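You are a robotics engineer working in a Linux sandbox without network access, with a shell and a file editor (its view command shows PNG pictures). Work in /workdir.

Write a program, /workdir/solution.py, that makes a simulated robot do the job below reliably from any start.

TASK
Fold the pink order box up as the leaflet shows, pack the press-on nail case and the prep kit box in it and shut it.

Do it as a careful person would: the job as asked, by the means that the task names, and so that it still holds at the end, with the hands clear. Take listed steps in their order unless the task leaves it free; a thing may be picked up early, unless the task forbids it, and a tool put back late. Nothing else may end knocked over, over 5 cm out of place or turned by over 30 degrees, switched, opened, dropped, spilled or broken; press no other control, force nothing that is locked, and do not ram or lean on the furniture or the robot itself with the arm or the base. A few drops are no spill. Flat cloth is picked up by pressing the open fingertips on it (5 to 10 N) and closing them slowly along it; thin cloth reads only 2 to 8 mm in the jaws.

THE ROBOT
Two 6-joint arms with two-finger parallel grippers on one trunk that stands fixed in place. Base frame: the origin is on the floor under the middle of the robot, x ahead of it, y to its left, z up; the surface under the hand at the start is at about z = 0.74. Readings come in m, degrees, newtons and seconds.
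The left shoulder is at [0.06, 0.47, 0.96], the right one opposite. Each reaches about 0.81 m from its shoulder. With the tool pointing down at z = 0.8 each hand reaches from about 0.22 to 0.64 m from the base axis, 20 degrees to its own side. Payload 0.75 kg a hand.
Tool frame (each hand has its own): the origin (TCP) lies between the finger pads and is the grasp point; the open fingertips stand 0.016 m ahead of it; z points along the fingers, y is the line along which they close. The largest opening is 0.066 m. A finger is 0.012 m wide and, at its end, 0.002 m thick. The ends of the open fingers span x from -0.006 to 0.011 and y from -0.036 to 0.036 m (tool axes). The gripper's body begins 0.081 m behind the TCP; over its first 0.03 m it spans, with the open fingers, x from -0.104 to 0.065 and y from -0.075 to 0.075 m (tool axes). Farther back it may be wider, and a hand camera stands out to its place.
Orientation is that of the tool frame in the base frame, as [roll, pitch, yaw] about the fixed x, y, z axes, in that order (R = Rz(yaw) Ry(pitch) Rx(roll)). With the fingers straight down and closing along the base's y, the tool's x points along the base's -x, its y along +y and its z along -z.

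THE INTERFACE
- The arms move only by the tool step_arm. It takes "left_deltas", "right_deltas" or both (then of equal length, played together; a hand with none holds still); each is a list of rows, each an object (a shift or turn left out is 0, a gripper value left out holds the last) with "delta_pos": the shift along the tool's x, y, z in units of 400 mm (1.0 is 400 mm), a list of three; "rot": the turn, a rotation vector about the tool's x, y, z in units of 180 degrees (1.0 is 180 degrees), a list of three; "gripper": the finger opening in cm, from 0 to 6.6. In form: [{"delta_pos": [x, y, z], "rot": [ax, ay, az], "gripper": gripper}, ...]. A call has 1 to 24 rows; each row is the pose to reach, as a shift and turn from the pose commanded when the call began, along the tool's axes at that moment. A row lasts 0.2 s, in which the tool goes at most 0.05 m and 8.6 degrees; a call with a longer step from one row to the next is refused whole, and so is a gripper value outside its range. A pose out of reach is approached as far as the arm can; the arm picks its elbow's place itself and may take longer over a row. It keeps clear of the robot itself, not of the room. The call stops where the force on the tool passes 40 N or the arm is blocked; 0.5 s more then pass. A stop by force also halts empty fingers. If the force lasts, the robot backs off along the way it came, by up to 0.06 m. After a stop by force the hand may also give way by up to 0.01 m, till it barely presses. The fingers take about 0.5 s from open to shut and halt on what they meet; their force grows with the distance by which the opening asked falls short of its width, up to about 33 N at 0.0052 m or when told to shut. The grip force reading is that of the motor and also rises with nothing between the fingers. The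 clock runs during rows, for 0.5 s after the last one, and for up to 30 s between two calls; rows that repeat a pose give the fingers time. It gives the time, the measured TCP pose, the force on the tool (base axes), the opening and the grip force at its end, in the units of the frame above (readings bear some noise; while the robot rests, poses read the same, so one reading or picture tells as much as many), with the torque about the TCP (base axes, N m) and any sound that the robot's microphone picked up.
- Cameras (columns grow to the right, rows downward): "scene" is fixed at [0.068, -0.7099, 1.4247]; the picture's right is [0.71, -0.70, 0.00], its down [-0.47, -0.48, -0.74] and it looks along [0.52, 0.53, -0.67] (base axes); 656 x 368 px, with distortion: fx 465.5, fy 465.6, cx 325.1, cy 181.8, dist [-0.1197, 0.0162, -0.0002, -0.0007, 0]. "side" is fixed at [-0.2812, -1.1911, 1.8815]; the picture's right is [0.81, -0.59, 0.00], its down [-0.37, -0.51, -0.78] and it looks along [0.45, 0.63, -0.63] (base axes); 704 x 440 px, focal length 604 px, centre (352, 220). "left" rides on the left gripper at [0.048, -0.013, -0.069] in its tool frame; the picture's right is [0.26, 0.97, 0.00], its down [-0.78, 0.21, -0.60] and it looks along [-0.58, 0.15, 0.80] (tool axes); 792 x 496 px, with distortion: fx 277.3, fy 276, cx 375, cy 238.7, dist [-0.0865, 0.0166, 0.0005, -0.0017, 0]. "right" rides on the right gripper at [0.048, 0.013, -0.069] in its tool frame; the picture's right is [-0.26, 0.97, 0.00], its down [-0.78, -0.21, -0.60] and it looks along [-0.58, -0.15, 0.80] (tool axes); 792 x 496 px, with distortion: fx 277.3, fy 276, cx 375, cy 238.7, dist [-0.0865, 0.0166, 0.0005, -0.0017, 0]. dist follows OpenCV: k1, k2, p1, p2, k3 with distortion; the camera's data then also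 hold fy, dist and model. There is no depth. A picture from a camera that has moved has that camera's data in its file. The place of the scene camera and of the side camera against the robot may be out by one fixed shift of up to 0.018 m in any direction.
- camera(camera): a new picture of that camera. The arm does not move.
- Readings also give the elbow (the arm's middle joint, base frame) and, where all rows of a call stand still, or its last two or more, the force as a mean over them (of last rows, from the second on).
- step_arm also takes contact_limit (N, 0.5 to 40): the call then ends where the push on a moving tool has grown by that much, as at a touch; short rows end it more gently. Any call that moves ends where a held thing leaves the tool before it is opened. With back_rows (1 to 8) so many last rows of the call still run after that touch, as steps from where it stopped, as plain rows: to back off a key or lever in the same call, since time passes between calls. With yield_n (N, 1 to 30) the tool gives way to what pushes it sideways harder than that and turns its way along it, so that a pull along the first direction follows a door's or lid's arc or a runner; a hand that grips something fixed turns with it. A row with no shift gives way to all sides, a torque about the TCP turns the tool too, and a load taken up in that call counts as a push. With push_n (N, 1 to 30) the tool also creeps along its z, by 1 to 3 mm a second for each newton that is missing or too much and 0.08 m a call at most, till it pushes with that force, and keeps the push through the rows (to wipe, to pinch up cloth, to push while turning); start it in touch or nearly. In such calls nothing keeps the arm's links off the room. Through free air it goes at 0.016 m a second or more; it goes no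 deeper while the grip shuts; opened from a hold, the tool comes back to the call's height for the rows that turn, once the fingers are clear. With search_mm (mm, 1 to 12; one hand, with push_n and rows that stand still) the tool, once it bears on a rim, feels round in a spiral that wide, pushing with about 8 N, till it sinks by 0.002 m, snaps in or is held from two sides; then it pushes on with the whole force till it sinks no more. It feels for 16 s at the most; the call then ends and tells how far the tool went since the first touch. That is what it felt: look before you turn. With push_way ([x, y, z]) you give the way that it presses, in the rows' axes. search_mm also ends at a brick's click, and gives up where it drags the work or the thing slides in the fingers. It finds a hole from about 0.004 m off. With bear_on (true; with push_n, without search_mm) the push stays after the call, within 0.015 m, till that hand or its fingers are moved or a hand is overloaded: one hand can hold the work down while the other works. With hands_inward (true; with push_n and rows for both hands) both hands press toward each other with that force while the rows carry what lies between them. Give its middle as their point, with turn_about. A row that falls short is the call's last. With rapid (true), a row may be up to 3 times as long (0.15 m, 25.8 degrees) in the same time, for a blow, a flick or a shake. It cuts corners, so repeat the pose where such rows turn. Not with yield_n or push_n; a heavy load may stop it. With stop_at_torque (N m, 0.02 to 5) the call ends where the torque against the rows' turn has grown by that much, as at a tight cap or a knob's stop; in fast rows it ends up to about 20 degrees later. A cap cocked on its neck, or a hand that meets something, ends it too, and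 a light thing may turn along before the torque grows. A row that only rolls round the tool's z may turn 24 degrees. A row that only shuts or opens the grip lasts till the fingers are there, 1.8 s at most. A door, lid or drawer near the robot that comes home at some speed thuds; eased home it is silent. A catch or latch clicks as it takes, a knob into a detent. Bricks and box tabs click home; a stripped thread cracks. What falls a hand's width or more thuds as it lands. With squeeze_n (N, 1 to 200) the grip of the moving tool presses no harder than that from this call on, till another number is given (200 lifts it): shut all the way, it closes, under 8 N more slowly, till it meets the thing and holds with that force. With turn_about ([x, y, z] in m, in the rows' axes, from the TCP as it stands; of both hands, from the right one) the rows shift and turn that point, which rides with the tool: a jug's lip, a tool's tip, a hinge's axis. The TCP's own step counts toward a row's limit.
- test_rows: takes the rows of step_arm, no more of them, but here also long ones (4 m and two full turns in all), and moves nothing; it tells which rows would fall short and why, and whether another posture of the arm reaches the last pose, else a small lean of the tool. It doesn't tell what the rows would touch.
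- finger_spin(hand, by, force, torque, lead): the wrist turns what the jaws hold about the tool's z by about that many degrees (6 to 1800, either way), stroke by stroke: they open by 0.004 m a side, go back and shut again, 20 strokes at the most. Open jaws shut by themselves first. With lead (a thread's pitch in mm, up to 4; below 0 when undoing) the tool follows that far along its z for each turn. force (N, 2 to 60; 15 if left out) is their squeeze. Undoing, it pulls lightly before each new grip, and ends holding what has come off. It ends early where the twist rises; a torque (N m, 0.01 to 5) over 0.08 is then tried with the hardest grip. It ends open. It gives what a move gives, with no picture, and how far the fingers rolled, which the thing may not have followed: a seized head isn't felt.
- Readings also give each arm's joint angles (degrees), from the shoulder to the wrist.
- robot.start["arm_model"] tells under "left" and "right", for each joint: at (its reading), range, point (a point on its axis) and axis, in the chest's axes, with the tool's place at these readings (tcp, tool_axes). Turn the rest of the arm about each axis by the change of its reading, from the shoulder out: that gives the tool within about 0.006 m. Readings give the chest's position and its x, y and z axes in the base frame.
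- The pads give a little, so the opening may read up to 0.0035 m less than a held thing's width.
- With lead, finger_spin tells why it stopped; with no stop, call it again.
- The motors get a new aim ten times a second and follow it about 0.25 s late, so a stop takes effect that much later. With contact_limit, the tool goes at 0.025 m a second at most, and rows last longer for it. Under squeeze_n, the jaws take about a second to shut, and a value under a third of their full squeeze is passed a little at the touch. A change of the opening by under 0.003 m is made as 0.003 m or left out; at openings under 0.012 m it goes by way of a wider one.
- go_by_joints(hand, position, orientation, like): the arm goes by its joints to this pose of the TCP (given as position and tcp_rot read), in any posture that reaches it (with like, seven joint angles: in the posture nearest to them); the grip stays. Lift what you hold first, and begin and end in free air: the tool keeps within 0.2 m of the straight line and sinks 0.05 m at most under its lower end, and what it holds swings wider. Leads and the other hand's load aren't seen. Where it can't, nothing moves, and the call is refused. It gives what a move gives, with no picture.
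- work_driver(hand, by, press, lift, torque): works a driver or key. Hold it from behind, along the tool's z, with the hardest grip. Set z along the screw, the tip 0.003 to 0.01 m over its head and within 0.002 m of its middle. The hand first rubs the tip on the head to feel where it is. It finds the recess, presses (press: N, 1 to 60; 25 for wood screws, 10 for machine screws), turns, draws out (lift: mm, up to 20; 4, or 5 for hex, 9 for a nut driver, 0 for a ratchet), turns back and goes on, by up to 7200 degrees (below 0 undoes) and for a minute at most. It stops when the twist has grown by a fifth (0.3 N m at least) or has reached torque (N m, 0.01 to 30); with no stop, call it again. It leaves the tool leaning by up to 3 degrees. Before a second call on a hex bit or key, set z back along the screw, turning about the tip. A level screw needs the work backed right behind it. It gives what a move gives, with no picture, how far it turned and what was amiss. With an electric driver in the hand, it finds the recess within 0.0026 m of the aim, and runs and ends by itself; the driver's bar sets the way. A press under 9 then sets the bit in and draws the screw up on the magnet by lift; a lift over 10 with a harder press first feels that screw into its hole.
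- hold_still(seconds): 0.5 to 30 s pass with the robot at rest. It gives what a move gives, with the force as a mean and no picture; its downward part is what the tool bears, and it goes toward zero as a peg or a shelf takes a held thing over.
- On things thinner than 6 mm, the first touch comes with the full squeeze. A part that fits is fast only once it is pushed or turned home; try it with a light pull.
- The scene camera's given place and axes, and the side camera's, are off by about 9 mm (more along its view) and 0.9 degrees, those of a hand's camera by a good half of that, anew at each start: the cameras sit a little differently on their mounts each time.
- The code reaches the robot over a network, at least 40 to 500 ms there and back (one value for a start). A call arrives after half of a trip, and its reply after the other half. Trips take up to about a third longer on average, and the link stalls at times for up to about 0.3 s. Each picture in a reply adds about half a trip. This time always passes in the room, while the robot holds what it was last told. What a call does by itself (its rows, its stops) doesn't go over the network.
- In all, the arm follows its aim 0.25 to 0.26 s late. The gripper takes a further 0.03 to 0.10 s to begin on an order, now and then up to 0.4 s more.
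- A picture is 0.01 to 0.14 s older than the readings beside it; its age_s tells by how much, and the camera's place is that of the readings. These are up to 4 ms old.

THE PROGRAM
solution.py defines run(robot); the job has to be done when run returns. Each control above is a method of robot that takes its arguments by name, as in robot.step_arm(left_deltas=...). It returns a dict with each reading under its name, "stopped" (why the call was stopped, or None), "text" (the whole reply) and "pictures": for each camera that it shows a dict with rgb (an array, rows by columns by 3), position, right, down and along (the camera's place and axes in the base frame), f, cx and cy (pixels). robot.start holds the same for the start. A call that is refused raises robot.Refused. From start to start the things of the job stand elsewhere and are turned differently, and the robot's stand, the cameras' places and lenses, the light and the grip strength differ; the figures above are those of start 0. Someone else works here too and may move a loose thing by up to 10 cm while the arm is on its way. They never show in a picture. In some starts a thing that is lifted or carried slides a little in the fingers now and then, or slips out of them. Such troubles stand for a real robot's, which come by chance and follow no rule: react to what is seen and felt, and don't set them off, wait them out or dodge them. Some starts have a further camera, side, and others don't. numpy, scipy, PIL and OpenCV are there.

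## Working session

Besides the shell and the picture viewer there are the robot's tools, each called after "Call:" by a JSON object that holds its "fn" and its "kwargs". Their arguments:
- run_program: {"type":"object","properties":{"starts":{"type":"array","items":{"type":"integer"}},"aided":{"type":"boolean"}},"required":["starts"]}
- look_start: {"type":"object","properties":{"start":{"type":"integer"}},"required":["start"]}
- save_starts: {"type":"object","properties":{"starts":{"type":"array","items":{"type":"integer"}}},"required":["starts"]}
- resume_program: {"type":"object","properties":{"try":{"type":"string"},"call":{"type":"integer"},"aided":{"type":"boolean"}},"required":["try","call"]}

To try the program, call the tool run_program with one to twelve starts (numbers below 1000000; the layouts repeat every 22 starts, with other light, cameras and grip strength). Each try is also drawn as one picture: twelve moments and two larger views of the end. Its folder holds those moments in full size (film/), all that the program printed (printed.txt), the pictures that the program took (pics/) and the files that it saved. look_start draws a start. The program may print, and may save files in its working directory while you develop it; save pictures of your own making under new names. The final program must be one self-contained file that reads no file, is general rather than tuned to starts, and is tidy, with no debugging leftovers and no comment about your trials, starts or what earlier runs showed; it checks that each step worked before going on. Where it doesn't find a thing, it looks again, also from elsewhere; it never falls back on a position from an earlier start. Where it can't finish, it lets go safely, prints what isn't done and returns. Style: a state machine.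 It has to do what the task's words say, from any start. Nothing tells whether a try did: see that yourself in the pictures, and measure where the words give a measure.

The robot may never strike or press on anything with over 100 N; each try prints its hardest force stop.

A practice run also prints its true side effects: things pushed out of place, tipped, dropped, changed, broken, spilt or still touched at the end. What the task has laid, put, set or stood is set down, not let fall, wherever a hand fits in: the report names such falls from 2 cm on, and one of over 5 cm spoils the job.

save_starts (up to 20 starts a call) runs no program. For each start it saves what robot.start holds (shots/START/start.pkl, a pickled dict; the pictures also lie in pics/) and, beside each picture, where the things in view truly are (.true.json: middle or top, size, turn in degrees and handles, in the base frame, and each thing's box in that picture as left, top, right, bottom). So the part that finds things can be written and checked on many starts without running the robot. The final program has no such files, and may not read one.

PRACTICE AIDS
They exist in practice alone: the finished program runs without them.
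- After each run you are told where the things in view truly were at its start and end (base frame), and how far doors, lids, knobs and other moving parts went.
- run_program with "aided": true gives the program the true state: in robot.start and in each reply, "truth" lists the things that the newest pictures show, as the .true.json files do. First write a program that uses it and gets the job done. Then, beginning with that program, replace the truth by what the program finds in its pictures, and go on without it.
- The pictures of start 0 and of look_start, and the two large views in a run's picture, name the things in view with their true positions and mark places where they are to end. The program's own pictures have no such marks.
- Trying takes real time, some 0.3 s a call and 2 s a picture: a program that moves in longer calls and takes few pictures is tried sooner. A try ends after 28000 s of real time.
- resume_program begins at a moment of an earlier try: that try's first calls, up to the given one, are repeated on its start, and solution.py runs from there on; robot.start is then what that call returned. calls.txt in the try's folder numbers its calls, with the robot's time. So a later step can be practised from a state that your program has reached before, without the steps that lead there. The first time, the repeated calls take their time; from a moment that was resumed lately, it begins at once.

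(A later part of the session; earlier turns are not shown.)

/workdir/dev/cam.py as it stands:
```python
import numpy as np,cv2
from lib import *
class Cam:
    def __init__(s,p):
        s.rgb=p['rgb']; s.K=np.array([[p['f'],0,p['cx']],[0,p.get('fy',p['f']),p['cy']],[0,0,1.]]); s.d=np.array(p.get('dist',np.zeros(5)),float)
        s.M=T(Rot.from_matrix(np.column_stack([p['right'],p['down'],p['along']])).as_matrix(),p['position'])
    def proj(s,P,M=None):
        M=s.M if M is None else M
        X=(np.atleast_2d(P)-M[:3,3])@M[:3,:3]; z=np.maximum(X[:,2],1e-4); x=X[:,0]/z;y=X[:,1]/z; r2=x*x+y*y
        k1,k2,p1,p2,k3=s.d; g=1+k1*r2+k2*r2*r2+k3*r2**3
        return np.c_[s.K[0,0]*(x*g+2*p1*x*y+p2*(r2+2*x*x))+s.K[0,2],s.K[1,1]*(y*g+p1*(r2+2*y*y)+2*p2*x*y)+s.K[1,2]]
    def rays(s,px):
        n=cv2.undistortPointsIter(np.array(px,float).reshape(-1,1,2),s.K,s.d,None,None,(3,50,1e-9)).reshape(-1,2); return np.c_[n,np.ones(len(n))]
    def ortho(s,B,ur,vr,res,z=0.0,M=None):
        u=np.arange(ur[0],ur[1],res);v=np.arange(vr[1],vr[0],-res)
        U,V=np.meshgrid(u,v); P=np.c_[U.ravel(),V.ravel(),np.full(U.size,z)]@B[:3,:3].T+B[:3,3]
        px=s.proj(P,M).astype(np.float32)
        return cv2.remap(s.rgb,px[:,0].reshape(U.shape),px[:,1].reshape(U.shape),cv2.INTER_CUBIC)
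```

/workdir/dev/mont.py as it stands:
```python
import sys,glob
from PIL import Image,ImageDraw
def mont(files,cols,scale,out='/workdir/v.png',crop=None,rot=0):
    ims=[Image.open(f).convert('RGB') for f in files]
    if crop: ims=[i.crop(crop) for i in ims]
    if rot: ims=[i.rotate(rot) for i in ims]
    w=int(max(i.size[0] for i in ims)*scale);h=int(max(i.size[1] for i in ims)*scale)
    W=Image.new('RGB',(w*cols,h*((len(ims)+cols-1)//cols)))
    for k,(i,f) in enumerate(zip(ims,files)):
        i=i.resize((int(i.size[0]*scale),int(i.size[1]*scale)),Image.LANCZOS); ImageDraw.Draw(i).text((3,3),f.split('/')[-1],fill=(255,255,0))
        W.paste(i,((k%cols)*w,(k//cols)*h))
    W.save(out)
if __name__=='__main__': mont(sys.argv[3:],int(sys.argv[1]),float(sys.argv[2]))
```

```bash
cd /workdir; sed -n 290,530p dev/steps.py
```

```text
    away(g,-1,y=0.3,z=0.92)
    g.go(left=[interp(B0,B1,f)@U@G for f in np.linspace(0,1,20)]+[B1@G],box=False,hold=1,dr=4,free=False); g.B=B1
    g.go(left=G,grip={'left':0.03},hold=3,free=False); g.go(left=T(None,[0,0,0.07])@G); print('turned',g.truth()); g.skip=(); away(g,1,y=0.25,x=0.4)
def wing(g,s,amax=160,dwell=10,u=0.2):
    h=H[s]; o=H[-s]; n='wing'+h[0].upper(); tb(g); b=angle(g,'back wall') if g.r else 16; g.skip=(n,'lid','flap','back')
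    def arc(a,r,w,t=45): a=np.radians(a); return at([u,s*(0.0815+r*np.cos(a)),0.0018+r*np.sin(a)],O(s,t,90),s*w/2)
    R=O(-s,25,150,70); Hd=lambda b,z=0:at(pt(bw(b),'lid',170,-s*20,4+z),R)
    g.go(**{h:[T(None,[0,s*0.05,0.06])@arc(18,0.04,0.06),T(None,[0,s*0.05,0])@arc(18,0.04,0.06)],o:[Hd(b,80),Hd(b,15)]},grip={h:0.06,o:0})
    g.go(**{h:arc(18,0.04,0.06)},hold=1)
    g.go(**{o:[Hd(k) for k in np.linspace(b,0,5)]+[(Hd(0),[0,0,-13])]},dp=0.008,hold=1,free=False); print('held',g.truth()); g.ang['back']=0
    g.go(**{h:[arc(30,0.039,0.06),arc(45,0.038,0.06)]},dp=0.006,free=False); g.go(**{h:arc(55,0.038,0.02)},grip={h:0.02},free=False); print(angs(g,h+' lid wing'))
    g.go(**{h:[arc(a,0.038,0.02) for a in np.linspace(65,amax,9)]},hold=1,free=False); print('over',g.truth(),g.arm[h].F)
    wait(g,dwell)
    g.go(**{h:[arc(a,0.038,0.02) for a in np.linspace(amax,55,7)]+[arc(45,0.1,0.02),arc(65,0.17,0.02)]},free=False); g.ang[n]=92
    g.go(**{o:[Hd(k) for k in np.linspace(0,b+3,5)]+[Hd(b,80)]},dp=0.012,free=False); g.ang['back']=b; print('rest',g.truth()); g.skip=()
def back1(g,fmax=135,b1=2,fr=76):
    A=g.arm['left']; G=inv(g.B)@A.goal(); g.skip=('front','top','inner','back','lid','flap')
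    P=lambda u,z,t:at([u/1000,0,z/1000],O(-1,t,90,180))
    g.go(left=[G,T(None,[0,0,0.05])@G],right=[P(330,110,40),P(325,45,65),P(272,45,65)],grip={'right':0.06},hold=1)
    g.go(left=[G,(G,[0,0,-8])],right=[P(270,60,65),flap_pose(14,0,11,25)],free=False,hold=1)
    g.go(right=flap_pose(14,0,11,25),grip={'right':0},hold=5,squeeze_n=12,free=False); print('pinch',g.arm['right'].w,angs(g,*BW))
    g.go(right=[flap_pose(b,3,0,24) for b in np.linspace(14,98,14)[1:]],hold=1,free=False); print(angs(g,*BW))
    wait(g,2); g.skip=('front','top','inner','flap','back')
    g.go(right=[flap_pose(b,3,0,24) for b in np.linspace(98,22,10)]+[flap_pose(max(b1,22-f/2.5),0,f,24) for f in np.linspace(0,min(fmax,110),13)[1:]],free=False); g.ang.update(bw(b1,0,110))
    g.go(right=[flap_pose(b1,0,f,24) for f in np.linspace(min(fmax,110),fmax,4)],hold=1,free=False); print(angs(g,*BW))
    wait(g,1)
    g.go(right=[flap_pose(b,0,f,24) for b,f in zip(np.linspace(b1,16,6),np.linspace(fmax,fr,6))],free=False)
    g.go(right=flap_pose(16,0,fr,24),grip={'right':0.05},hold=3,free=False); g.go(right=flap_pose(16,0,fr,-25)); print('rest',g.truth()); g.ang.update(bw(16,0,fr))
def wing(g,s,amax=162,dwell=15,u=0.2):
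    h=H[s]; o=H[-s]; n='wing'+h[0].upper(); tb(g); b=angle(g,'back wall') if g.r else 16; g.skip=(n,'lid','flap','back')
    def arc(a,r,w,t=45): a=np.radians(a); return at([u,s*(0.0815+r*np.cos(a)),0.0018+r*np.sin(a)],O(s,t,90),s*w/2)
    R=O(-s,25,150,70); Hd=lambda b,z=0:at(pt(bw(b),'lid',170,-s*20,4+z),R)
    g.go(**{h:[T(None,[0,s*0.05,0.06])@arc(18,0.04,0.06),T(None,[0,s*0.05,0])@arc(18,0.04,0.06)],o:[Hd(b,80),Hd(b,15)]},grip={h:0.06,o:0})
    g.go(**{h:arc(18,0.04,0.06)},hold=1); g.ang['back']=0
    g.go(**{o:[Hd(k) for k in np.linspace(b,0,5)]+[(Hd(0),[0,0,-13])]},dp=0.008,hold=1,free=False)
    g.go(**{h:[arc(30,0.039,0.06),arc(45,0.038,0.06)]},dp=0.006,free=False); g.go(**{h:arc(55,0.038,0.034)},grip={h:0.034},free=False)
    g.go(**{h:[arc(a,0.038,0.034) for a in np.linspace(65,amax,9)]},hold=1,free=False); print('over',g.truth(),g.arm[h].F)
    wait(g,dwell)
    g.go(**{h:[arc(a,0.038,0.034) for a in np.linspace(amax,75,7)]+[arc(60,0.1,0.034),arc(65,0.17,0.034)]},free=False); g.ang[n]=92
    g.go(**{o:[Hd(k) for k in np.linspace(0,b+3,5)]+[Hd(b,80)]},dp=0.012,free=False); g.ang['back']=b; print('rest',g.truth()); g.skip=()
def FL(u,z,t=0,y=0,v=0): return at([u/1000,v/1000,z/1000],O(1,t,90,0),y/1000)
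def grab_front(g):
    tb(g); g.skip=('front','top','inner')
    g.go(left=[FL(-63.3,120),FL(-63.3,75)],grip={'left':0.035}); g.go(left=FL(-63.3,30),hold=1)
    g.go(left=FL(-63.3,30),grip={'left':0},hold=5,squeeze_n=200,free=False)
def turn(g,x,y,yaw):
    A=g.arm['left']; G=inv(g.B)@A.goal(); B0=g.B.copy(); B1=T(Rz(yaw),[x,y,0.74]); U=T(None,[0,0,0.004])
    g.go(left=[interp(B0,B1,f)@U@G for f in np.linspace(0,1,20)]+[B1@G],box=False,hold=1,dr=4,free=False); g.B=B1
def let_go(g):
    G=inv(g.B)@g.arm['left'].goal(); g.go(left=G,grip={'left':0.03},hold=3,free=False); g.go(left=T(None,[0,0,0.07])@G); g.skip=()
def push(b,l,t,s=103,off=4): return at(pt(bw(b,l),'lid',123.7+s,0,-off),O(-1,t,90,180))
def raise2(g):
    b=angle(g,'back wall') if g.r else 14; G=inv(g.B)@g.arm['left'].goal(); g.skip=('front','top','inner','back','lid','flap')
    g.go(left=(G,[0,0,-8]),right=[push(b+12,0,55,200),push(b-3,0,55,150)],grip={'right':0}); g.go(right=push(b-3,0,55,122))
    g.go(right=[push(k,0,58,s) for k,s in zip(np.linspace(b,96,12),np.interp(np.linspace(b,96,12),[b,45],[112,103]))],hold=1,free=False); print('up',angs(g,*BW))
    wait(g,5)
    g.go(right=[push(k,0,58) for k in np.linspace(96,40,8)],free=False); print('rest',g.truth()); g.ang['back']=50
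def close(g,t=38,w=14):
    tb(g); g.skip=('front','top','inner','back','lid','flap','wingL','wingR')
    g.go(left=[FL(-75,110,t,-w/2),FL(-62,70,t,-w/2)],grip={'left':w/1000}); g.go(left=[FL(-60,59,t,-w/2),(FL(-60,59,t,-w/2),[0,0,-11])],dp=0.004,hold=1,free=False); print(1000*g.tip('left',-w/2000),g.truth())
    for P in([(b,0,58) for b in(50,60,70,80,90)],[(90,l,58-l*0.6) for l in(10,20,30)],[(90,l,58-l*0.6) for l in(38,46)],[(90,l,58-l*0.6) for l in(52,58)],[(90,64,22)],[(90,70,20)],[(90,76,20)]):
        g.go(right=[push(*p,s=90) for p in P],dp=0.012,hold=1,free=False); print(P[-1][:2],g.err('right'),angs(g,*BW,*WG),g.truth().split(' bw')[0],snd(g))
    see(g); g.ckpt('tucked')
    g.go(left=[FL(-60,60,t,-w/2),FL(-75,70,t,-w/2),FL(-140,120,t,-w/2)],free=False); print(angs(g,*BW,*WG))
    for P in(push(90,84,20,s=90),push(90,90,20,s=90),(push(90,90,20,s=90),[0,0,-8])):
        g.go(right=P,dp=0.005,hold=1,free=False); print(g.err('right'),angs(g,*BW,*WG),snd(g))
    wait(g,3); g.go(right=[push(90,90,20,s=90),push(90,90,20,s=90,off=80)],dp=0.015,free=False)
    for k in range(3): print(angs(g,*BW,*WG)); wait(g,5)
def flap_over(g,fr=76,fmax=168,dwell=20,t=-15):
    g.skip=('front','top','inner','flap','back','lid'); fl=90-t+26
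    def P(b,f,off=0): return at(pt(bw(b,0,f),'flap',246.9+35,0,-3.5-off-12.6*np.tan(np.radians(np.clip(fl-b-f,0,50)))),O(-1,t,90,180))
    g.go(right=[T(None,[0.02,0,0.04])@P(16,fr),P(16,fr,8)],grip={'right':0})
    g.go(right=[P(b,f) for b,f in((16,fr),(10,fr+8),(4,fr+16),(0,fr+25),(0,115),(0,130))],dp=0.012,hold=1,free=False); print(angs(g,*BW))
    g.go(right=[P(0,f) for f in np.linspace(135,fmax,5)],dp=0.008,hold=1,free=False); print(angs(g,*BW),g.err('right'),g.arm['right'].F)
    wait(g,dwell)
    g.go(right=[P(0,f) for f in np.linspace(fmax,110,6)]+[P(16,100),P(16,90,10),T(None,[0.02,0,0.05])@P(16,90,10)],free=False); print('rest',g.truth()); g.ang['flap']=100
def vee(b,l,tilt=None,f=104,w=40,beta=38,a=None,off=0):
    if tilt is None: tilt=180-b-l-beta
    if a is None: a=w*np.sin(np.radians(f-(180-b-l-tilt)))/np.sin(np.radians(f))
    R=O(-1,tilt,90,180); return at(pt(bw(b,l),'lid',246.9-a,0,-1.25)-R[:,2]*off/1000,R,-(w/2-0.44)/1000)
def close(g):
    b,l=(angle(g,BW[0]),angle(g,BW[1])) if g.r else (45,0); g.skip=('front','top','inner','lid','flap')
    def V(b,l,**k): return vee(b,l,min(68,180-b-l-np.interp(b+l,[60,135],[60,38])),**k)
    g.go(right=[V(b,l,off=50),V(b,l,off=12)],grip={'right':0.04})
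    def run(P,**k): g.go(right=P,hold=1,free=False,**k); print(g.err('right'),angs(g,*BW,*WG),g.truth().split(' bw')[0],snd(g))
    run([V(b,l)],dp=0.006); run([V(k,(k-b)/(90-b)*8) for k in np.linspace(b,90,8)]); run([V(90,13)]); g.ang.update(bw(90,13,100))
    G=inv(g.B)@g.arm['left'].goal(); g.skip=('lid',); g.go(left=G,grip={'left':0.04},hold=3,free=False); print('let go',angs(g,*BW),g.truth().split(' bw')[0])
    g.go(left=[FL(-61,32,18),FL(-62,42,30),FL(-68,62,36),FL(-76,80,36),FL(-190,110,30)]); g.ckpt('vee'); g.skip=('lid','flap')
    for ls in((18,26,32),(38,44),(50,56),(62,66),(70,74)): run([V(89,l) for l in ls],dp=0.008); g.ang['lid']=ls[-1]
    see(g); g.ckpt('tucked')
    for l,t,a in((80,-5,35),(85,8,32),(89,18,30)): run([vee(89,l,t,a=a)],dp=0.005)
    run([(vee(90,90,18,a=30),[0,0,-10])],dp=0.005)
    wait(g,3); g.go(right=[vee(90,90,18,a=30),T(None,[0,0,0.1])@vee(90,90,18,a=30)],dp=0.015,free=False)
    for k in range(3): print(angs(g,*BW,*WG)); wait(g,5)
def need(g,n,lo,hi=999):
    if g.r and not lo<=angle(g,n)<=hi: print('FAILED',n,g.truth()); raise SystemExit
def flap_over(g,fr=76,fmax=168,dwell=20,t=-12):
    b0=angle(g,'back wall') if g.r else 11; G=inv(g.B)@g.arm['left'].goal()
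    g.skip=('front','top','inner','flap','back','lid'); fl=90-t+26
    def P(b,f,off=0): return at(pt(bw(b,0,f),'flap',246.9+35,0,-3.5-off-12.6*np.tan(np.radians(np.clip(fl-b-f,0,50)))),O(-1,t,90,180))
    g.go(left=(G,[0,0,-8]),right=[T(None,[0.03,0,0.08])@P(b0,fr),P(b0,fr,8)],grip={'right':0})
    g.go(right=[P(b,f) for b,f in((b0,fr),(b0*.6,fr+8),(b0*.25,fr+16),(0,fr+25),(0,115),(0,130))]+[P(0,f) for f in np.linspace(135,fmax,5)],dp=0.01,hold=1,free=False); print(angs(g,*BW),g.err('right'),g.arm['right'].F)
    wait(g,dwell)
    g.go(right=[P(0,f) for f in np.linspace(fmax,110,6)]+[P(10,100),P(10,90,10),T(None,[0.03,0,0.03])@P(10,90,10)],free=False); print('rest',g.truth()); g.ang.update(flap=100,back=5)
def raise2(g):
    G=inv(g.B)@g.arm['left'].goal(); g.skip=('front','top','inner','back','lid','flap')
    g.go(left=T(None,[0,0,0.045])@G,right=[push(20,0,50,180),push(10,0,60,170)],grip={'right':0}); g.go(right=push(10,0,60,105))
    g.go(left=[G,(G,[0,0,-8])],right=[push(k,0,60,103) for k in np.linspace(10,96,12)],hold=1,free=False); print('up',angs(g,*BW))
    wait(g,5)
    g.go(right=[push(k,0,60) for k in np.linspace(96,38,8)],free=False); print('rest',g.truth()); g.ang['back']=45
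def close(g,w=28,f=112):
    b,l=(angle(g,BW[0]),angle(g,BW[1])) if g.r else (45,0); g.skip=('front','top','inner','lid','flap')
    def V(b,l,**k): return vee(b,l,min(70,180-b-l-np.interp(b+l,[60,100],[55,32])),w=w,f=f,**k)
    g.go(right=[V(b,l,off=50),V(b,l,off=12)],grip={'right':w/1000})
    def run(P,**k): g.go(right=P,hold=1,free=False,**k); print(g.err('right'),angs(g,*BW,*WG),g.truth().split(' bw')[0],snd(g))
    run([V(b,l)],dp=0.006); run([V(k,(k-b)/(90-b)*8) for k in np.linspace(b,90,8)]+[V(90,13)]); g.ang.update(bw(90,13,110))
    G=inv(g.B)@g.arm['left'].goal(); g.go(left=G,grip={'left':0.04},hold=3,free=False); g.skip=('lid','flap')
    g.go(left=[FL(-61,32,18),FL(-62,42,30),FL(-68,62,36),FL(-80,80,38),FL(-100,70,40)]); g.go(left=[FL(-80,35,42),FL(-69.5,35,42)],grip={'left':0},hold=1,dp=0.012); print('stop',angs(g,*BW),g.truth().split(' bw')[0]); g.ckpt('vee'); g.skip=('lid','flap','front')
    for ls in((18,26,32),(38,44),(50,56),(62,66),(70,74)): run([V(89,l) for l in ls],dp=0.008); g.ang['lid']=ls[-1]
    see(g); g.ckpt('tucked')
    for l,t,a in((80,-5,28),(85,8,28),(89,18,28)): run([vee(89,l,t,a=a,w=w)],dp=0.005)
    E=vee(90,90,18,a=28,w=w); run([(E,[0,0,-10])],dp=0.005)
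    wait(g,3); g.go(right=[E,T(None,[0,0,0.1])@E],dp=0.015,free=False)
    for k in range(3): print(angs(g,*BW,*WG)); wait(g,5)
def close2(g,w=28,f=112):
    def V(b,l,**k): return vee(b,l,min(70,180-b-l-np.interp(b+l,[60,100],[55,32])),w=w,f=f,**k)
    def run(P,**k): g.go(right=P,hold=1,free=False,**k); print(g.err('right'),angs(g,*BW,*WG),g.truth().split(' bw')[0],snd(g))
    for ls in((18,26,32),(38,44),(50,54)): run([V(89,l) for l in ls],dp=0.008); g.ang['lid']=ls[-1]
    g.go(left=[FL(-100,45,42),FL(-190,100,35)]); print('stop gone',angs(g,*BW),g.truth().split(' bw')[0])
    for ls in((62,66),(70,74)): run([V(89,l) for l in ls],dp=0.008); g.ang['lid']=ls[-1]
    see(g); g.ckpt('tucked')
    for l,t,a in((80,-5,28),(85,8,28),(89,18,28)): run([vee(89,l,t,a=a,w=w)],dp=0.005)
    E=vee(90,90,18,a=28,w=w); run([(E,[0,0,-10])],dp=0.005)
    wait(g,3); print(snd(g)); g.go(right=[E,T(None,[0,0,0.1])@E],dp=0.015,free=False)
    for k in range(3): print(angs(g,*BW,*WG)); wait(g,5)
def item(g,name):
    t=[t for t in g.last['truth'] if t['name']==name][0] if g.r else dict(centre=[.287,.24,.754],yaw=-87,size=[.112,.052,.015])
    return np.array(t['centre']),t['yaw'],t['size']
def pack(g,name,u,lean):
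    c,yaw,size=item(g,name); w=size[1]; tb(g); g.skip=()
    R=Rz(yaw+90)@O(1,0,0); P=lambda z:at([c[0],c[1],z],R)
    g.go(left=[P(0.85),P(0.78)],box=False,grip={'left':min(0.066,w+0.018)}); g.go(left=P(0.751),box=False,hold=1,dp=0.015)
    g.go(left=P(0.751),box=False,grip={'left':0},hold=6,squeeze_n=6,free=False); print('grip',g.arm['left'].w)
    Rb=Ry(lean)@O(1,0,0); Q=lambda z,du=0:at([u+du,0,z],Rb); z=0.0025+0.005+w/2*np.sin(np.radians(abs(lean)))+0.001
    g.go(left=[P(0.83),g.B@Q(0.09,lean*0.001)],box=False,free=False); g.go(left=[Q(0.04,lean*0.0004),Q(z)],dp=0.012,hold=1,free=False)
    g.go(left=Q(z),grip={'left':w+0.005},hold=3,free=False); g.go(left=[Q(0.04,lean*0.0005),Q(0.10,lean*0.001)],dp=0.015,free=False); g.pic('left'); see(g)
    if g.r: c,yaw,_=item(g,name); print(name,1000*(inv(g.B)@np.r_[c,1])[:3],yaw,g.truth().split(' bw')[0])
def raise2(g):
    b=angle(g,'back wall') if g.r else 11; G=inv(g.B)@g.arm['left'].goal(); g.skip=('front','top','inner','back','lid','flap')
    g.go(left=(G,[0,0,-8]),right=[push(b+12,0,55,200),push(b-3,0,55,150)],grip={'right':0}); g.go(right=push(b-3,0,55,122))
    g.go(right=[push(k,0,58,s) for k,s in zip(np.linspace(b,96,12),np.interp(np.linspace(b,96,12),[b,45],[112,103]))],hold=1,free=False); print('up',angs(g,*BW))
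    wait(g,3)
    g.go(right=[push(k,0,58) for k in np.linspace(96,38,8)],free=False); print('rest',g.truth()); g.ang['back']=45
def close(g,w=28,f=75):
    b,l=(angle(g,BW[0]),angle(g,BW[1])) if g.r else (45,0); g.skip=('front','top','inner','lid','flap'); tb(g)
    def V(b,l,**k): return vee(b,l,min(78,180-b-l-np.interp(b+l,[60,100],[50,30])),w=w,f=f,**k)
    g.go(right=[V(b,l,off=50),V(b,l,off=12)],grip={'right':w/1000})
    def run(P,**k): g.go(right=P,hold=1,free=False,**k); print(g.err('right'),angs(g,*BW,*WG),g.truth().split(' bw')[0],snd(g))
    run([V(b,l)],dp=0.006); run([V(k,(k-b)/(90-b)*8) for k in np.linspace(b,90,8)]+[V(90,13)]); g.ang.update(bw(90,13,70))
    G=inv(g.B)@g.arm['left'].goal(); g.go(left=G,grip={'left':0.04},hold=3,free=False); g.skip=('lid',)
    g.go(left=[FL(-61,32,18),FL(-62,42,30),FL(-68,62,36),FL(-80,80,42),FL(-100,70,50)]); g.go(left=[FL(-80,42,55),FL(-69,42,55)],grip={'left':0},hold=1,dp=0.012); print('stop',angs(g,*BW),g.truth().split(' bw')[0]); g.skip=('lid','flap','front')
    for ls in((18,26,32),(38,44),(50,55)): run([V(89,l) for l in ls],dp=0.008); g.ang['lid']=ls[-1]
    g.ckpt('vee'); close2(g)
def rear(l,s,w,dt,b=89):
    """front fingertip on the lid at s from its hinge"""
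    return at(pt(bw(b,l),'lid',123.7+s,0,-1.25),O(-1,180-b-l+dt,90,180),(w/2-0.44)/1000)
def close2(g,l0=55,fe=106):
    def run(P,L=None,**k): g.go(right=P,left=L,hold=1,free=False,**k); print(g.err('right'),g.err('left'),angs(g,*BW,*WG),g.truth().split(' bw')[0],snd(g))
    g.skip=('lid','flap','front','back')
    run([rear(l0,131,28,0),rear(l0,95,28,0)],dp=0.012); run([rear(l0,70,62,0),rear(l0,46,62,0),rear(l0,46,62,9),rear(l0,53,62,9)],dp=0.012,grip={'right':0.062})
    Fp=lambda l,f,r,off=0:at(pt(bw(89,l,f),'flap',246.9+r,0,-3-off),O(1,55,90,0))
    g.go(left=[FL(-100,60,55),FL(-110,115,55),Fp(l0,56,34,12)]); g.go(left=Fp(l0,56,34,2),hold=1)
    for l,f in((57,68),(59,80),(61,92),(63,102),(66,fe),(69,fe)): run(rear(l,54,62,9),Fp(l,f,34),dp=0.006); g.ang.update(bw(89,l,f))
    run(rear(76,54,62,9),Fp(76,100,18),dp=0.006); see(g); g.ckpt('tucked')
    g.go(left=[FL(-90,85,55),FL(-190,110,35)]); g.ang.update(bw(89,90,88))
    for l in(82,87,92): run(rear(l,54,62,9),dp=0.004)
    E=rear(90,54,62,9); run([(E,[0,0,-10])],dp=0.005)
    wait(g,3); print(snd(g)); g.go(right=[E,T(None,[0.008,0,0.01])@E,T(None,[0.02,0,0.1])@E],dp=0.015,free=False); see(g)
    for k in range(3): print(angs(g,*BW,*WG)); wait(g,10)
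def close2(g,l0=55,fe=106):
    def run(P,L=None,**k): g.go(right=P,left=L,hold=1,free=False,**k); print(g.err('right'),g.err('left'),angs(g,*BW,*WG),g.truth().split(' bw')[0],snd(g))
    g.skip=('lid','flap','front','back')
    run([rear(l0,131,28,-8),rear(l0,100,28,-12)],dp=0.012); run([rear(l0,80,64,-10),rear(l0,48,64,-10)],dp=0.012,grip={'right':0.064}); run([rear(l0,48,64,9),rear(l0,55,64,9)],dp=0.012)
    Fp=lambda l,f,r,off=0:at(pt(bw(89,l,f),'flap',246.9+r,0,-3-off),O(1,55,90,0))
    g.go(left=[FL(-100,60,55),FL(-110,115,55),Fp(l0,56,34,12)]); g.go(left=Fp(l0,56,34,2),hold=1)
    for l,f in((57,68),(59,80),(61,92),(63,102),(66,fe),(69,fe)): run(rear(l,56,64,9),Fp(l,f,34),dp=0.006); g.ang.update(bw(89,l,f))
    run(rear(76,56,64,9),Fp(76,100,18),dp=0.006); see(g); g.ckpt('tucked'); need(g,'lid flap',75)
    g.go(left=[FL(-90,85,55),FL(-190,110,35)]); g.ang.update(bw(89,90,88))
    for l in(82,87,92): run(rear(l,56,64,9),dp=0.004)
    E=rear(90,56,64,9); run([(E,[0,0,-10])],dp=0.005)
    wait(g,3); print(snd(g)); g.go(right=[E,T(None,[0.008,0,0.01])@E,T(None,[0.03,0,0.1])@E],dp=0.015,free=False); see(g)
    for k in range(3): print(angs(g,*BW,*WG)); wait(g,10)
def corner(b,l,f,a=40,r=32,tmax=80,dt=0,off=0):
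    A=bw(b,l,f); P1=pt(A,'lid',246.9-a,0,-1.25); P2=pt(A,'flap',246.9+r,0,-1.25); d=P2-P1; w=np.linalg.norm(d)+0.0009
    R=O(-1,min(tmax,180-np.degrees(np.arctan2(d[2],d[0]))%360)+dt,90,180); return at(P1-R[:,2]*off/1000,R,-(w/2-0.00044)),w
def close(g,f0=64):
    b,l=(angle(g,BW[0]),angle(g,BW[1])) if g.r else (43,0); g.skip=('front','top','inner','lid','flap'); tb(g)
    V=lambda b,l,f=f0,**k:corner(b,l,f,**k)[0]
    g.go(right=[V(b,l,off=50),V(b,l,off=12)],grip={'right':corner(b,l,f0)[1]})
    def run(P,**k): g.go(right=P,hold=1,free=False,**k); print(g.err('right'),g.arm['right'].w,angs(g,*BW,*WG),g.truth().split(' bw')[0],snd(g))
    run([V(b,l)],dp=0.006); run([V(k,(k-b)/(90-b)*8) for k in np.linspace(b,90,8)]+[V(90,13)]); g.ang.update(bw(90,13,f0))
    G=inv(g.B)@g.arm['left'].goal(); g.go(left=G,grip={'left':0.04},hold=3,free=False); g.skip=('lid',)
    g.go(left=[FL(-61,32,18),FL(-62,42,30),FL(-68,62,36),FL(-80,80,42),FL(-100,70,50)]); g.go(left=[FL(-80,42,55),FL(-69,42,55)],grip={'left':0},hold=1,dp=0.012); print('stop',angs(g,*BW),g.truth().split(' bw')[0]); g.skip=('lid','flap','front')
    for ls in((18,26,32),(38,44,48)): run([V(89,l) for l in ls],dp=0.008); g.ang['lid']=ls[-1]
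    g.go(left=[FL(-100,50,55),FL(-200,100,35)]); g.ckpt('vee'); close2(g)
def close2(g,fe=106):
    def run(P,**k): g.go(right=P,hold=1,free=False,**k); print(g.err('right'),g.arm['right'].w,angs(g,*BW,*WG),g.truth().split(' bw')[0],snd(g))
    for l,f in((52,75),(55,85),(58,93),(61,100),(64,fe),(71,fe)): G,w=corner(89,l,f); run(G,grip={'right':w},squeeze_n=200,dp=0.006); g.ang.update(bw(89,l,f))
    see(g); g.ckpt('tucked'); need(g,'lid flap',80)
    for l,dt in((75,14),(80,34),(85,50),(91,60)): run(corner(89,l,fe,dt=dt)[0],dp=0.005)
    E=corner(90,91,fe,dt=60)[0]; run([(E,[0,0,-8])],dp=0.005)
    wait(g,3); print(snd(g)); g.go(right=[E,T(None,[0,0,0.1])@E],dp=0.015,free=False); see(g)
    for k in range(3): print(angs(g,*BW,*WG)); wait(g,10)
def straddle(l,s=55,w=64,b=89.5,tmax=62,gap=1.0):
    """front fingertip on the lid at s from its hinge, rear fingertip behind the back wall"""
    P=pt(bw(b,l),'lid',123.7+s,0,-1.25); du=0.0680+gap/1000-P[0]; t=min(tmax,np.degrees(np.arccos(du*1000/(w-0.9))))
    return at(P,O(-1,t,90,180),(w/2-0.44)/1000)
def close(g,s=55,w=64,fe=106,r=29):
    g.skip=('front','top','inner','lid','flap','back'); tb(g)
    def run(P,L=None,**k): g.go(right=P,left=L,hold=1,free=False,**k); print(g.err('right'),g.err('left'),angs(g,*BW,*WG),g.truth().split(' bw')[0],snd(g))
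    run([push(k,0,58) for k in np.linspace(45,88,7)]); g.ang.update(bw(89,0,58))
    U=lambda s,w:at(pt(bw(89.5,0),'lid',123.7+s,0,-1.25),O(-1,62,90,180),(w/2-0.44)/1000 if w else -0.001)
    run([U(100,0),U(s,0)],dp=0.01); need(g,'back wall',80)
    for k in(20,42,w): run(U(s,k),grip={'right':k/1000})
    need(g,'back wall',80)
    run([straddle(l,s,w) for l in(4,9,13)],dp=0.006); g.ang.update(bw(90,13,58))
    g.ckpt('l13'); g.go(left=FL(-68,30,0,12),grip={'left':0.024},hold=2,free=False); print('open',angs(g,*BW),g.truth().split(' bw')[0]); g.skip=('lid','front')
    g.go(left=[FL(-68,34,15,12),FL(-68,42,40,12),FL(-68,43,62,12)],free=False,hold=1); print('stop',angs(g,*BW),g.truth().split(' bw')[0]); g.skip=('lid','front','back')
    for ls in((18,26,32),(38,44,50,55)): run([straddle(l,s,w) for l in ls],dp=0.008); g.ang['lid']=ls[-1]
    g.ckpt('straddled'); tuck(g,s,w,fe,r)
def tuck(g,s=55,w=64,fe=106,r=29,l0=55):
    def run(P,L=None,**k): g.go(right=P,left=L,hold=1,free=False,**k); print(g.err('right'),g.err('left'),angs(g,*BW,*WG),g.truth().split(' bw')[0],snd(g))
    Fp=lambda l,f,off=0:at(pt(bw(89.5,l,f),'flap',246.9+r,0,-3-off),O(1,55,90,0))
    need(g,'box lid',45); g.go(left=[FL(-105,55,60,12),FL(-125,75,55)]); print('left',angs(g,*BW),g.truth().split(' bw')[0]); need(g,'box lid',40); g.go(left=[FL(-112,115,55),Fp(l0,54,14)],grip={'left':0}); run(None,Fp(l0,54,2))
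    for l,f in((56,68),(57,80),(59,92),(62,102),(65,fe),(72,fe-2)): run(straddle(l,s,w),Fp(l,f),dp=0.006); g.ang.update(bw(89,l,f))
    run(straddle(73,s,w),Fp(73,90,6),dp=0.006); see(g); g.ckpt('tucked'); need(g,'lid flap',85)
    g.go(left=[FL(-90,85,55),FL(-190,110,35)]); g.ang.update(bw(89,90,88))
    for l in(80,86,91): run(straddle(l,s,w,gap=3),dp=0.004)
    E=straddle(90,s,w,gap=3); run([(E,[0,0,-10])],dp=0.005)
    wait(g,3); print(snd(g)); g.go(right=[E,T(None,[0.004,0,0.01])@E,T(None,[0.03,0,0.1])@E],dp=0.015,free=False); see(g)
    for k in range(3): print(angs(g,*BW,*WG)); wait(g,10)
```

View /workdir/v.png

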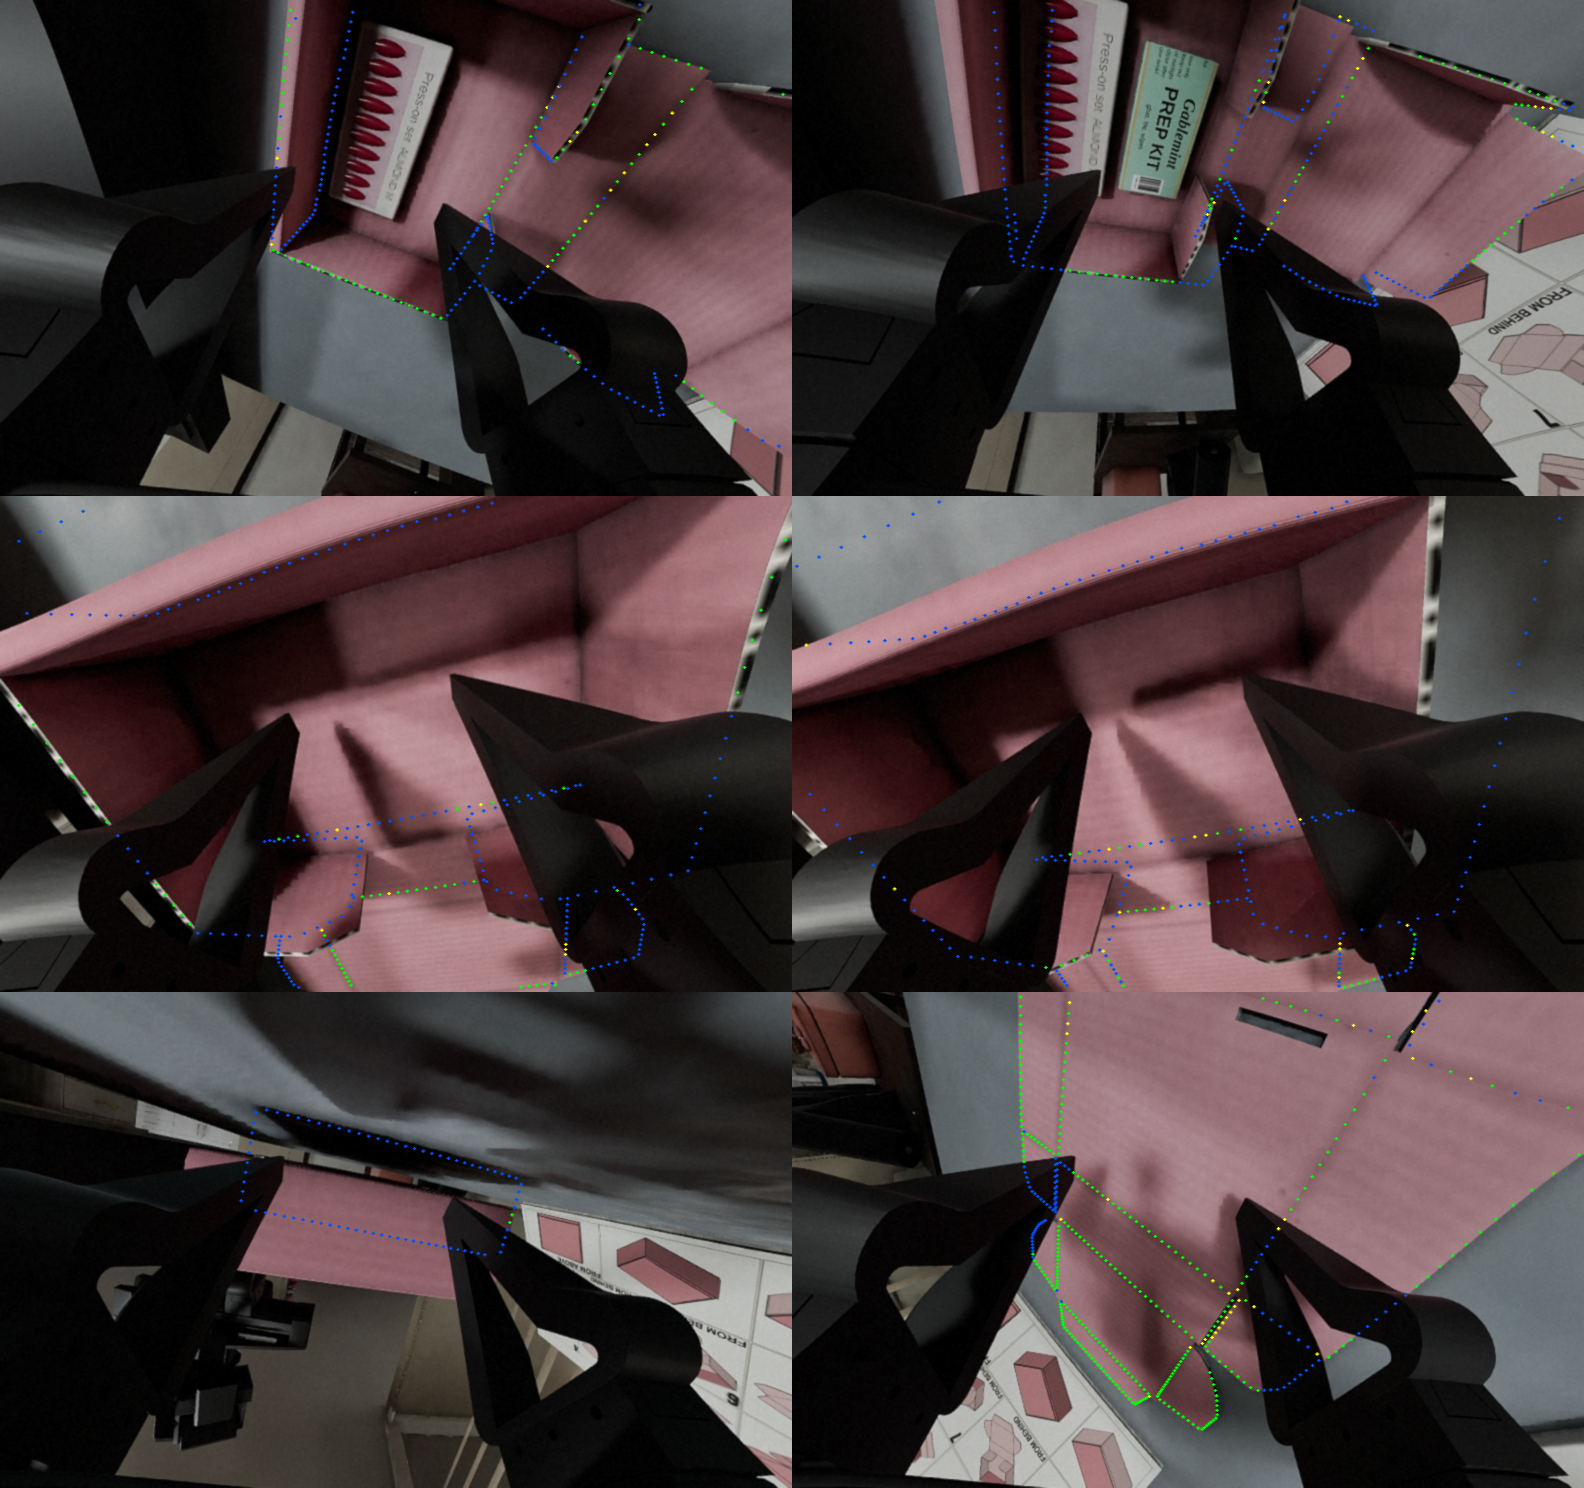

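```bash
cd /workdir; python3 dev/mont.py 2 1 start0/pics/000_scene.png start0/pics/000_side.png shots/3/pics/000_right.png shots/3/pics/000_left.png 2>&1 | tail -1; cp v.png v2.png; ls shots/3 shots/3/pics; ls runs | tr '\n' ' '; cat dev/blank.py; cat shots/3/pics/000_scene.true.json | head -c 2500
```

```text
shots/3:
pics
start.pkl

shots/3/pics:
000_left.json
000_left.png
000_left.true.json
000_right.json
000_right.png
000_right.true.json
000_scene.json
000_scene.png
000_scene.true.json
000_side.json
000_side.png
000_side.true.json
003_start0 004_start8 005_start16 006_start16 007_start16 008_start16 009_start16 010_start16 011_start16 012_start16 013_start16 014_start16 015_start16 016_start16 017_start16 018_start16 019_start16 020_start16 021_start16 022_start16 023_start16 024_start16 025_start16 026_start16 027_start16 028_start16 029_start16 030_start16 031_start16 032_start16 033_start16 034_start16 035_start16 036_start16 037_start16 038_start16 039_start16 040_start16 041_start16 042_start16 043_start16 044_start16 045_start16 046_start16 047_start16 048_start16 049_start16 050_start16 051_start16 052_start16 053_start16 from cam import *
from scipy.ndimage import map_coordinates as mc, gaussian_filter as gf
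TH=0.0025
# half outline (v>0), mm, from the front end to the lid flap
HALF=np.array([(-186,0),(-186,32),(-189,33),(-189,64),(-186,65),(-186,82),(-124,84.5),(-124,89),(-122.7,90.5),(-122.7,132.8),(-104,142.3),(-63.3,142.3),(-63.3,144),(63.3,144),(63.3,142.3),(104,142.3),(122.7,132.8),(122.7,90),(124,86),(131.5,83),(134,94),(140,102),(158,117.5),(184,131),(222,131),(238,83),(247,82),(247,76),(294.5,66),(294.5,0)],float)
def model(half=HALF,step=0.006):
    P=[];N=[];K=[];ID=[]
    for sg in(1,-1):
        h=half*[1,sg]/1000
        for i in range(len(h)-1):
            a,b=h[i],h[i+1];L=np.linalg.norm(b-a)
            if L<0.012: continue
            t=(b-a)/L;n=np.array([-t[1],t[0]])*sg
            for f in np.linspace(0.003/L,1-0.003/L,int(L/step)+1):
                P.append(np.r_[a+(b-a)*f,0]);N.append(np.r_[n,0]);K.append(0);ID.append(i)
    cre=[((-66.7,-80),(-66.7,80)),((66.7,-80),(66.7,80)),((123.7,-76),(123.7,76)),((246.9,-70),(246.9,70))]
    for sg in(1,-1): cre+=[((-58,86.5*sg),(58,86.5*sg)),((-63.3,95*sg),(-63.3,138*sg)),((63.3,95*sg),(63.3,138*sg)),((135,82*sg),(228,82*sg))]
    for j,(a,b) in enumerate(cre):
        a=np.array(a)/1000;b=np.array(b)/1000;L=np.linalg.norm(b-a);t=(b-a)/L
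        for f in np.linspace(0,1,int(L/step)+1): P.append(np.r_[a+(b-a)*f,TH]);N.append([t[1],-t[0],0]);K.append(1);ID.append(100+j)
    return np.array(P),np.array(N),np.array(K),np.array(ID)
def fit(c,M,mod=None,ranges=(30,30,20,12,8,5,4,4),verbose=False):
    """M: camera pose in the blank's frame"""
    P0,N,K,ID=mod or model()
    f=c.rgb.astype(float); D=gf(f[...,0]-f[...,1],0.6); Lm=gf(f.mean(2),0.6); H,W=D.shape
    pink=(D/(3*Lm+20))
    for rg in ranges:
        P=P0.copy(); away=((M[:3,3]-P)*N).sum(1)<0; P[(K==0)&away,2]=TH
        X=(P-M[:3,3])@M[:3,:3]; ok=(X[:,2]>0.02)&(np.hypot(X[:,0],X[:,1])<1.9*X[:,2])
        px=c.proj(P,M); t=c.proj(P+np.cross([0,0,1],N)*1e-3,M)-px; n=np.c_[t[:,1],-t[:,0]]; n/=np.linalg.norm(n,axis=1)[:,None]+1e-12
        dn=c.proj(P+N*1e-3,M)-px; sc=(dn*n).sum(1); n*=np.sign(sc)[:,None]; sc=np.abs(sc)
        ok&=(px[:,0]>4)&(px[:,0]<W-5)&(px[:,1]>4)&(px[:,1]<H-5)
        s=np.arange(-rg-4,rg+4.01,0.5); S=px[:,None]+n[:,None]*s[None,:,None]
        g=lambda I:mc(I,[S[...,1],S[...,0]],order=1,mode='nearest')
        d=g(D);l=g(Lm);pk=g(pink)
        e0=(d[:,6:-10]-d[:,10:-6])*(pk[:,2:-14]>0.07)*(pk[:,16:]<0.05)*(l[:,16:]>32)
        e1=((l[:,2:-14]+l[:,14:-2])/2-l[:,8:-8])*(pk[:,0:-16]>0.07)*(pk[:,16:]>0.07)*(pk[:,8:-8]>0.09)*3
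        e=np.where(K[:,None]==0,e0,e1); j=np.clip(e.argmax(1),1,e.shape[1]-2); I=np.arange(len(j))
        a,b,cc=e[I,j-1],e[I,j],e[I,j+1]; off=s[8:-8][j]+0.25*np.clip((a-cc)/(a-2*b+cc-1e-9),-1,1)
        good=ok&(b>9)&((K==0)|(rg<=12))
        if good.sum()<15: return M,None
        tgt=px+n*off[:,None]
        for it in range(4):
            p0=c.proj(P[good],M); r=((tgt[good]-p0)*n[good]).sum(1)
            J=np.stack([((c.proj(P[good],M@T(rv(dx[3:]),dx[:3]))-p0)*n[good]).sum(1)/1e-5 for dx in np.eye(6)*1e-5],1)
            w=1/(1+(r/max(rg/5,0.7))**2)
            dx=np.linalg.solve(J.T@(J*w[:,None])+np.diag([1e4]*3+[1e3]*3)*(rg/10)**2,J.T@(w*r)); M=M@T(rv(dx[3:]),dx[:3])
    return M,dict(H=J.T@(J*w[:,None]),n=int(good.sum()),nok=int(ok.sum()),rms=float(np.median(np.abs(r))),res=r/sc[good],ID=ID[good],P=P[good],px=tgt[good],all=px[ok],sc=sc[good],away=away[good])
{"time_s": 0.0, "things": [{"name": "pink order box", "centre": [0.338, -0.107, 0.741], "size": [0.173, 0.133, 0.003], "yaw": -92.0, "tilt": 0, "foot_top_z": [0.74, 0.743], "box": [221, 217, 311, 304]}, {"name": "press-on nail case", "centre": [0.287, 0.19, 0.754], "size": [0.112, 0.052, 0.015], "yaw": -87.0, "tilt": 0, "foot_top_z": [0.746, 0.761], "box": [199, 146, 230, 183]}, {"name": "pink order box inside", "top": [0.34, -0.107, 0.743], "size": [0.146, 0.096], "yaw": -92.0}, {"name": "prep kit box", "centre": [0.361, 0.19, 0.754], "size": [0.09, 0.042, 0.016], "yaw": -95.0, "tilt": 0, "foot_top_z": [0.746, 0.761], "box": [236, 143, 258, 173]}, {"name": "pink order box right back ear", "centre": [0.427, -0.225, 0.741], "handles": [[0.45, -0.221, 0.741]], "moves": "turns", "axis": [-0.03, -1.0, 0.0], "pivot": [0.398, -0.225, 0.741], "now": 0.0, "shut_open": [90.0, 0.0], "box": [310, 280, 352, 313]}, {"name":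 "pink order box right side", "centre": [0.335, -0.222, 0.741], "moves": "turns", "axis": [-1.0, 0.03, 0.0], "pivot": [0.336, -0.194, 0.741], "now": -0.0, "shut_open": [90.0, 0.0], "box": [233, 286, 318, 333]}, {"name": "pink order box back wall", "centre": [0.434, -0.11, 0.741], "moves": "turns", "axis": [-0.03, -1.0, 0.0], "pivot": [0.405, -0.109, 0.741], "now": -0.0, "shut_open": [90.0, 0.0], "box": [289, 213, 344, 286]}, {"name": "order board", "centre": [0.325, 0.19, 0.743], "size": [0.17, 0.16, 0.006], "yaw": -90.0, "tilt": 0, "foot_top_z": [0.74, 0.746], "box": [193, 139, 273, 193]}, {"name": "pink order box right lid wing", "centre": [0.523, -0.216, 0.741], "handles": [[0.537, -0.236, 0.741]], "moves": "turns", "axis": [-1.0, 0.03, 0.0], "pivot": [0.521, -0.195, 0.741], "now": 0.0, "shut_open": [90.0, 0.0], "box": [346, 263, 407, 292]}, {"name": "pink order box lid", "centre": [0.524, -0.113, 0.741], "moves": "turns", "axis": [-0.03, -1.0, 0.0], "pivot": [0.462, -0.111, 0.741], "now": -0.0, "shut_open": [90.0, 0.0], "box": [318, 203, 410, 277]}, {"name": "pink order box right front ear", "centre": [0.242, -0.219, 0.741], "handles": [[0.22, -0.214, 0.741]], "moves": "turns", "axis": [0.03, 1.0, 0.0], "pivot": [0.272, -0.221, 0.741], "now": -0.0, "shut_open": [90.0, 0.0], "box": [195, 303, 237, 338]}, {"name": "pink order box front wall", "centre": [0.243, -0.104, 0.741], "moves": "turns", "axis": [0.03, 1.0, 0.0], "pivot": [0.272, -0.105, 0.741], "now": -0.0, "shut_open": [90.0, 0.0], "box": [189, 230, 231, 312]}, {"name": "pink order box left
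```

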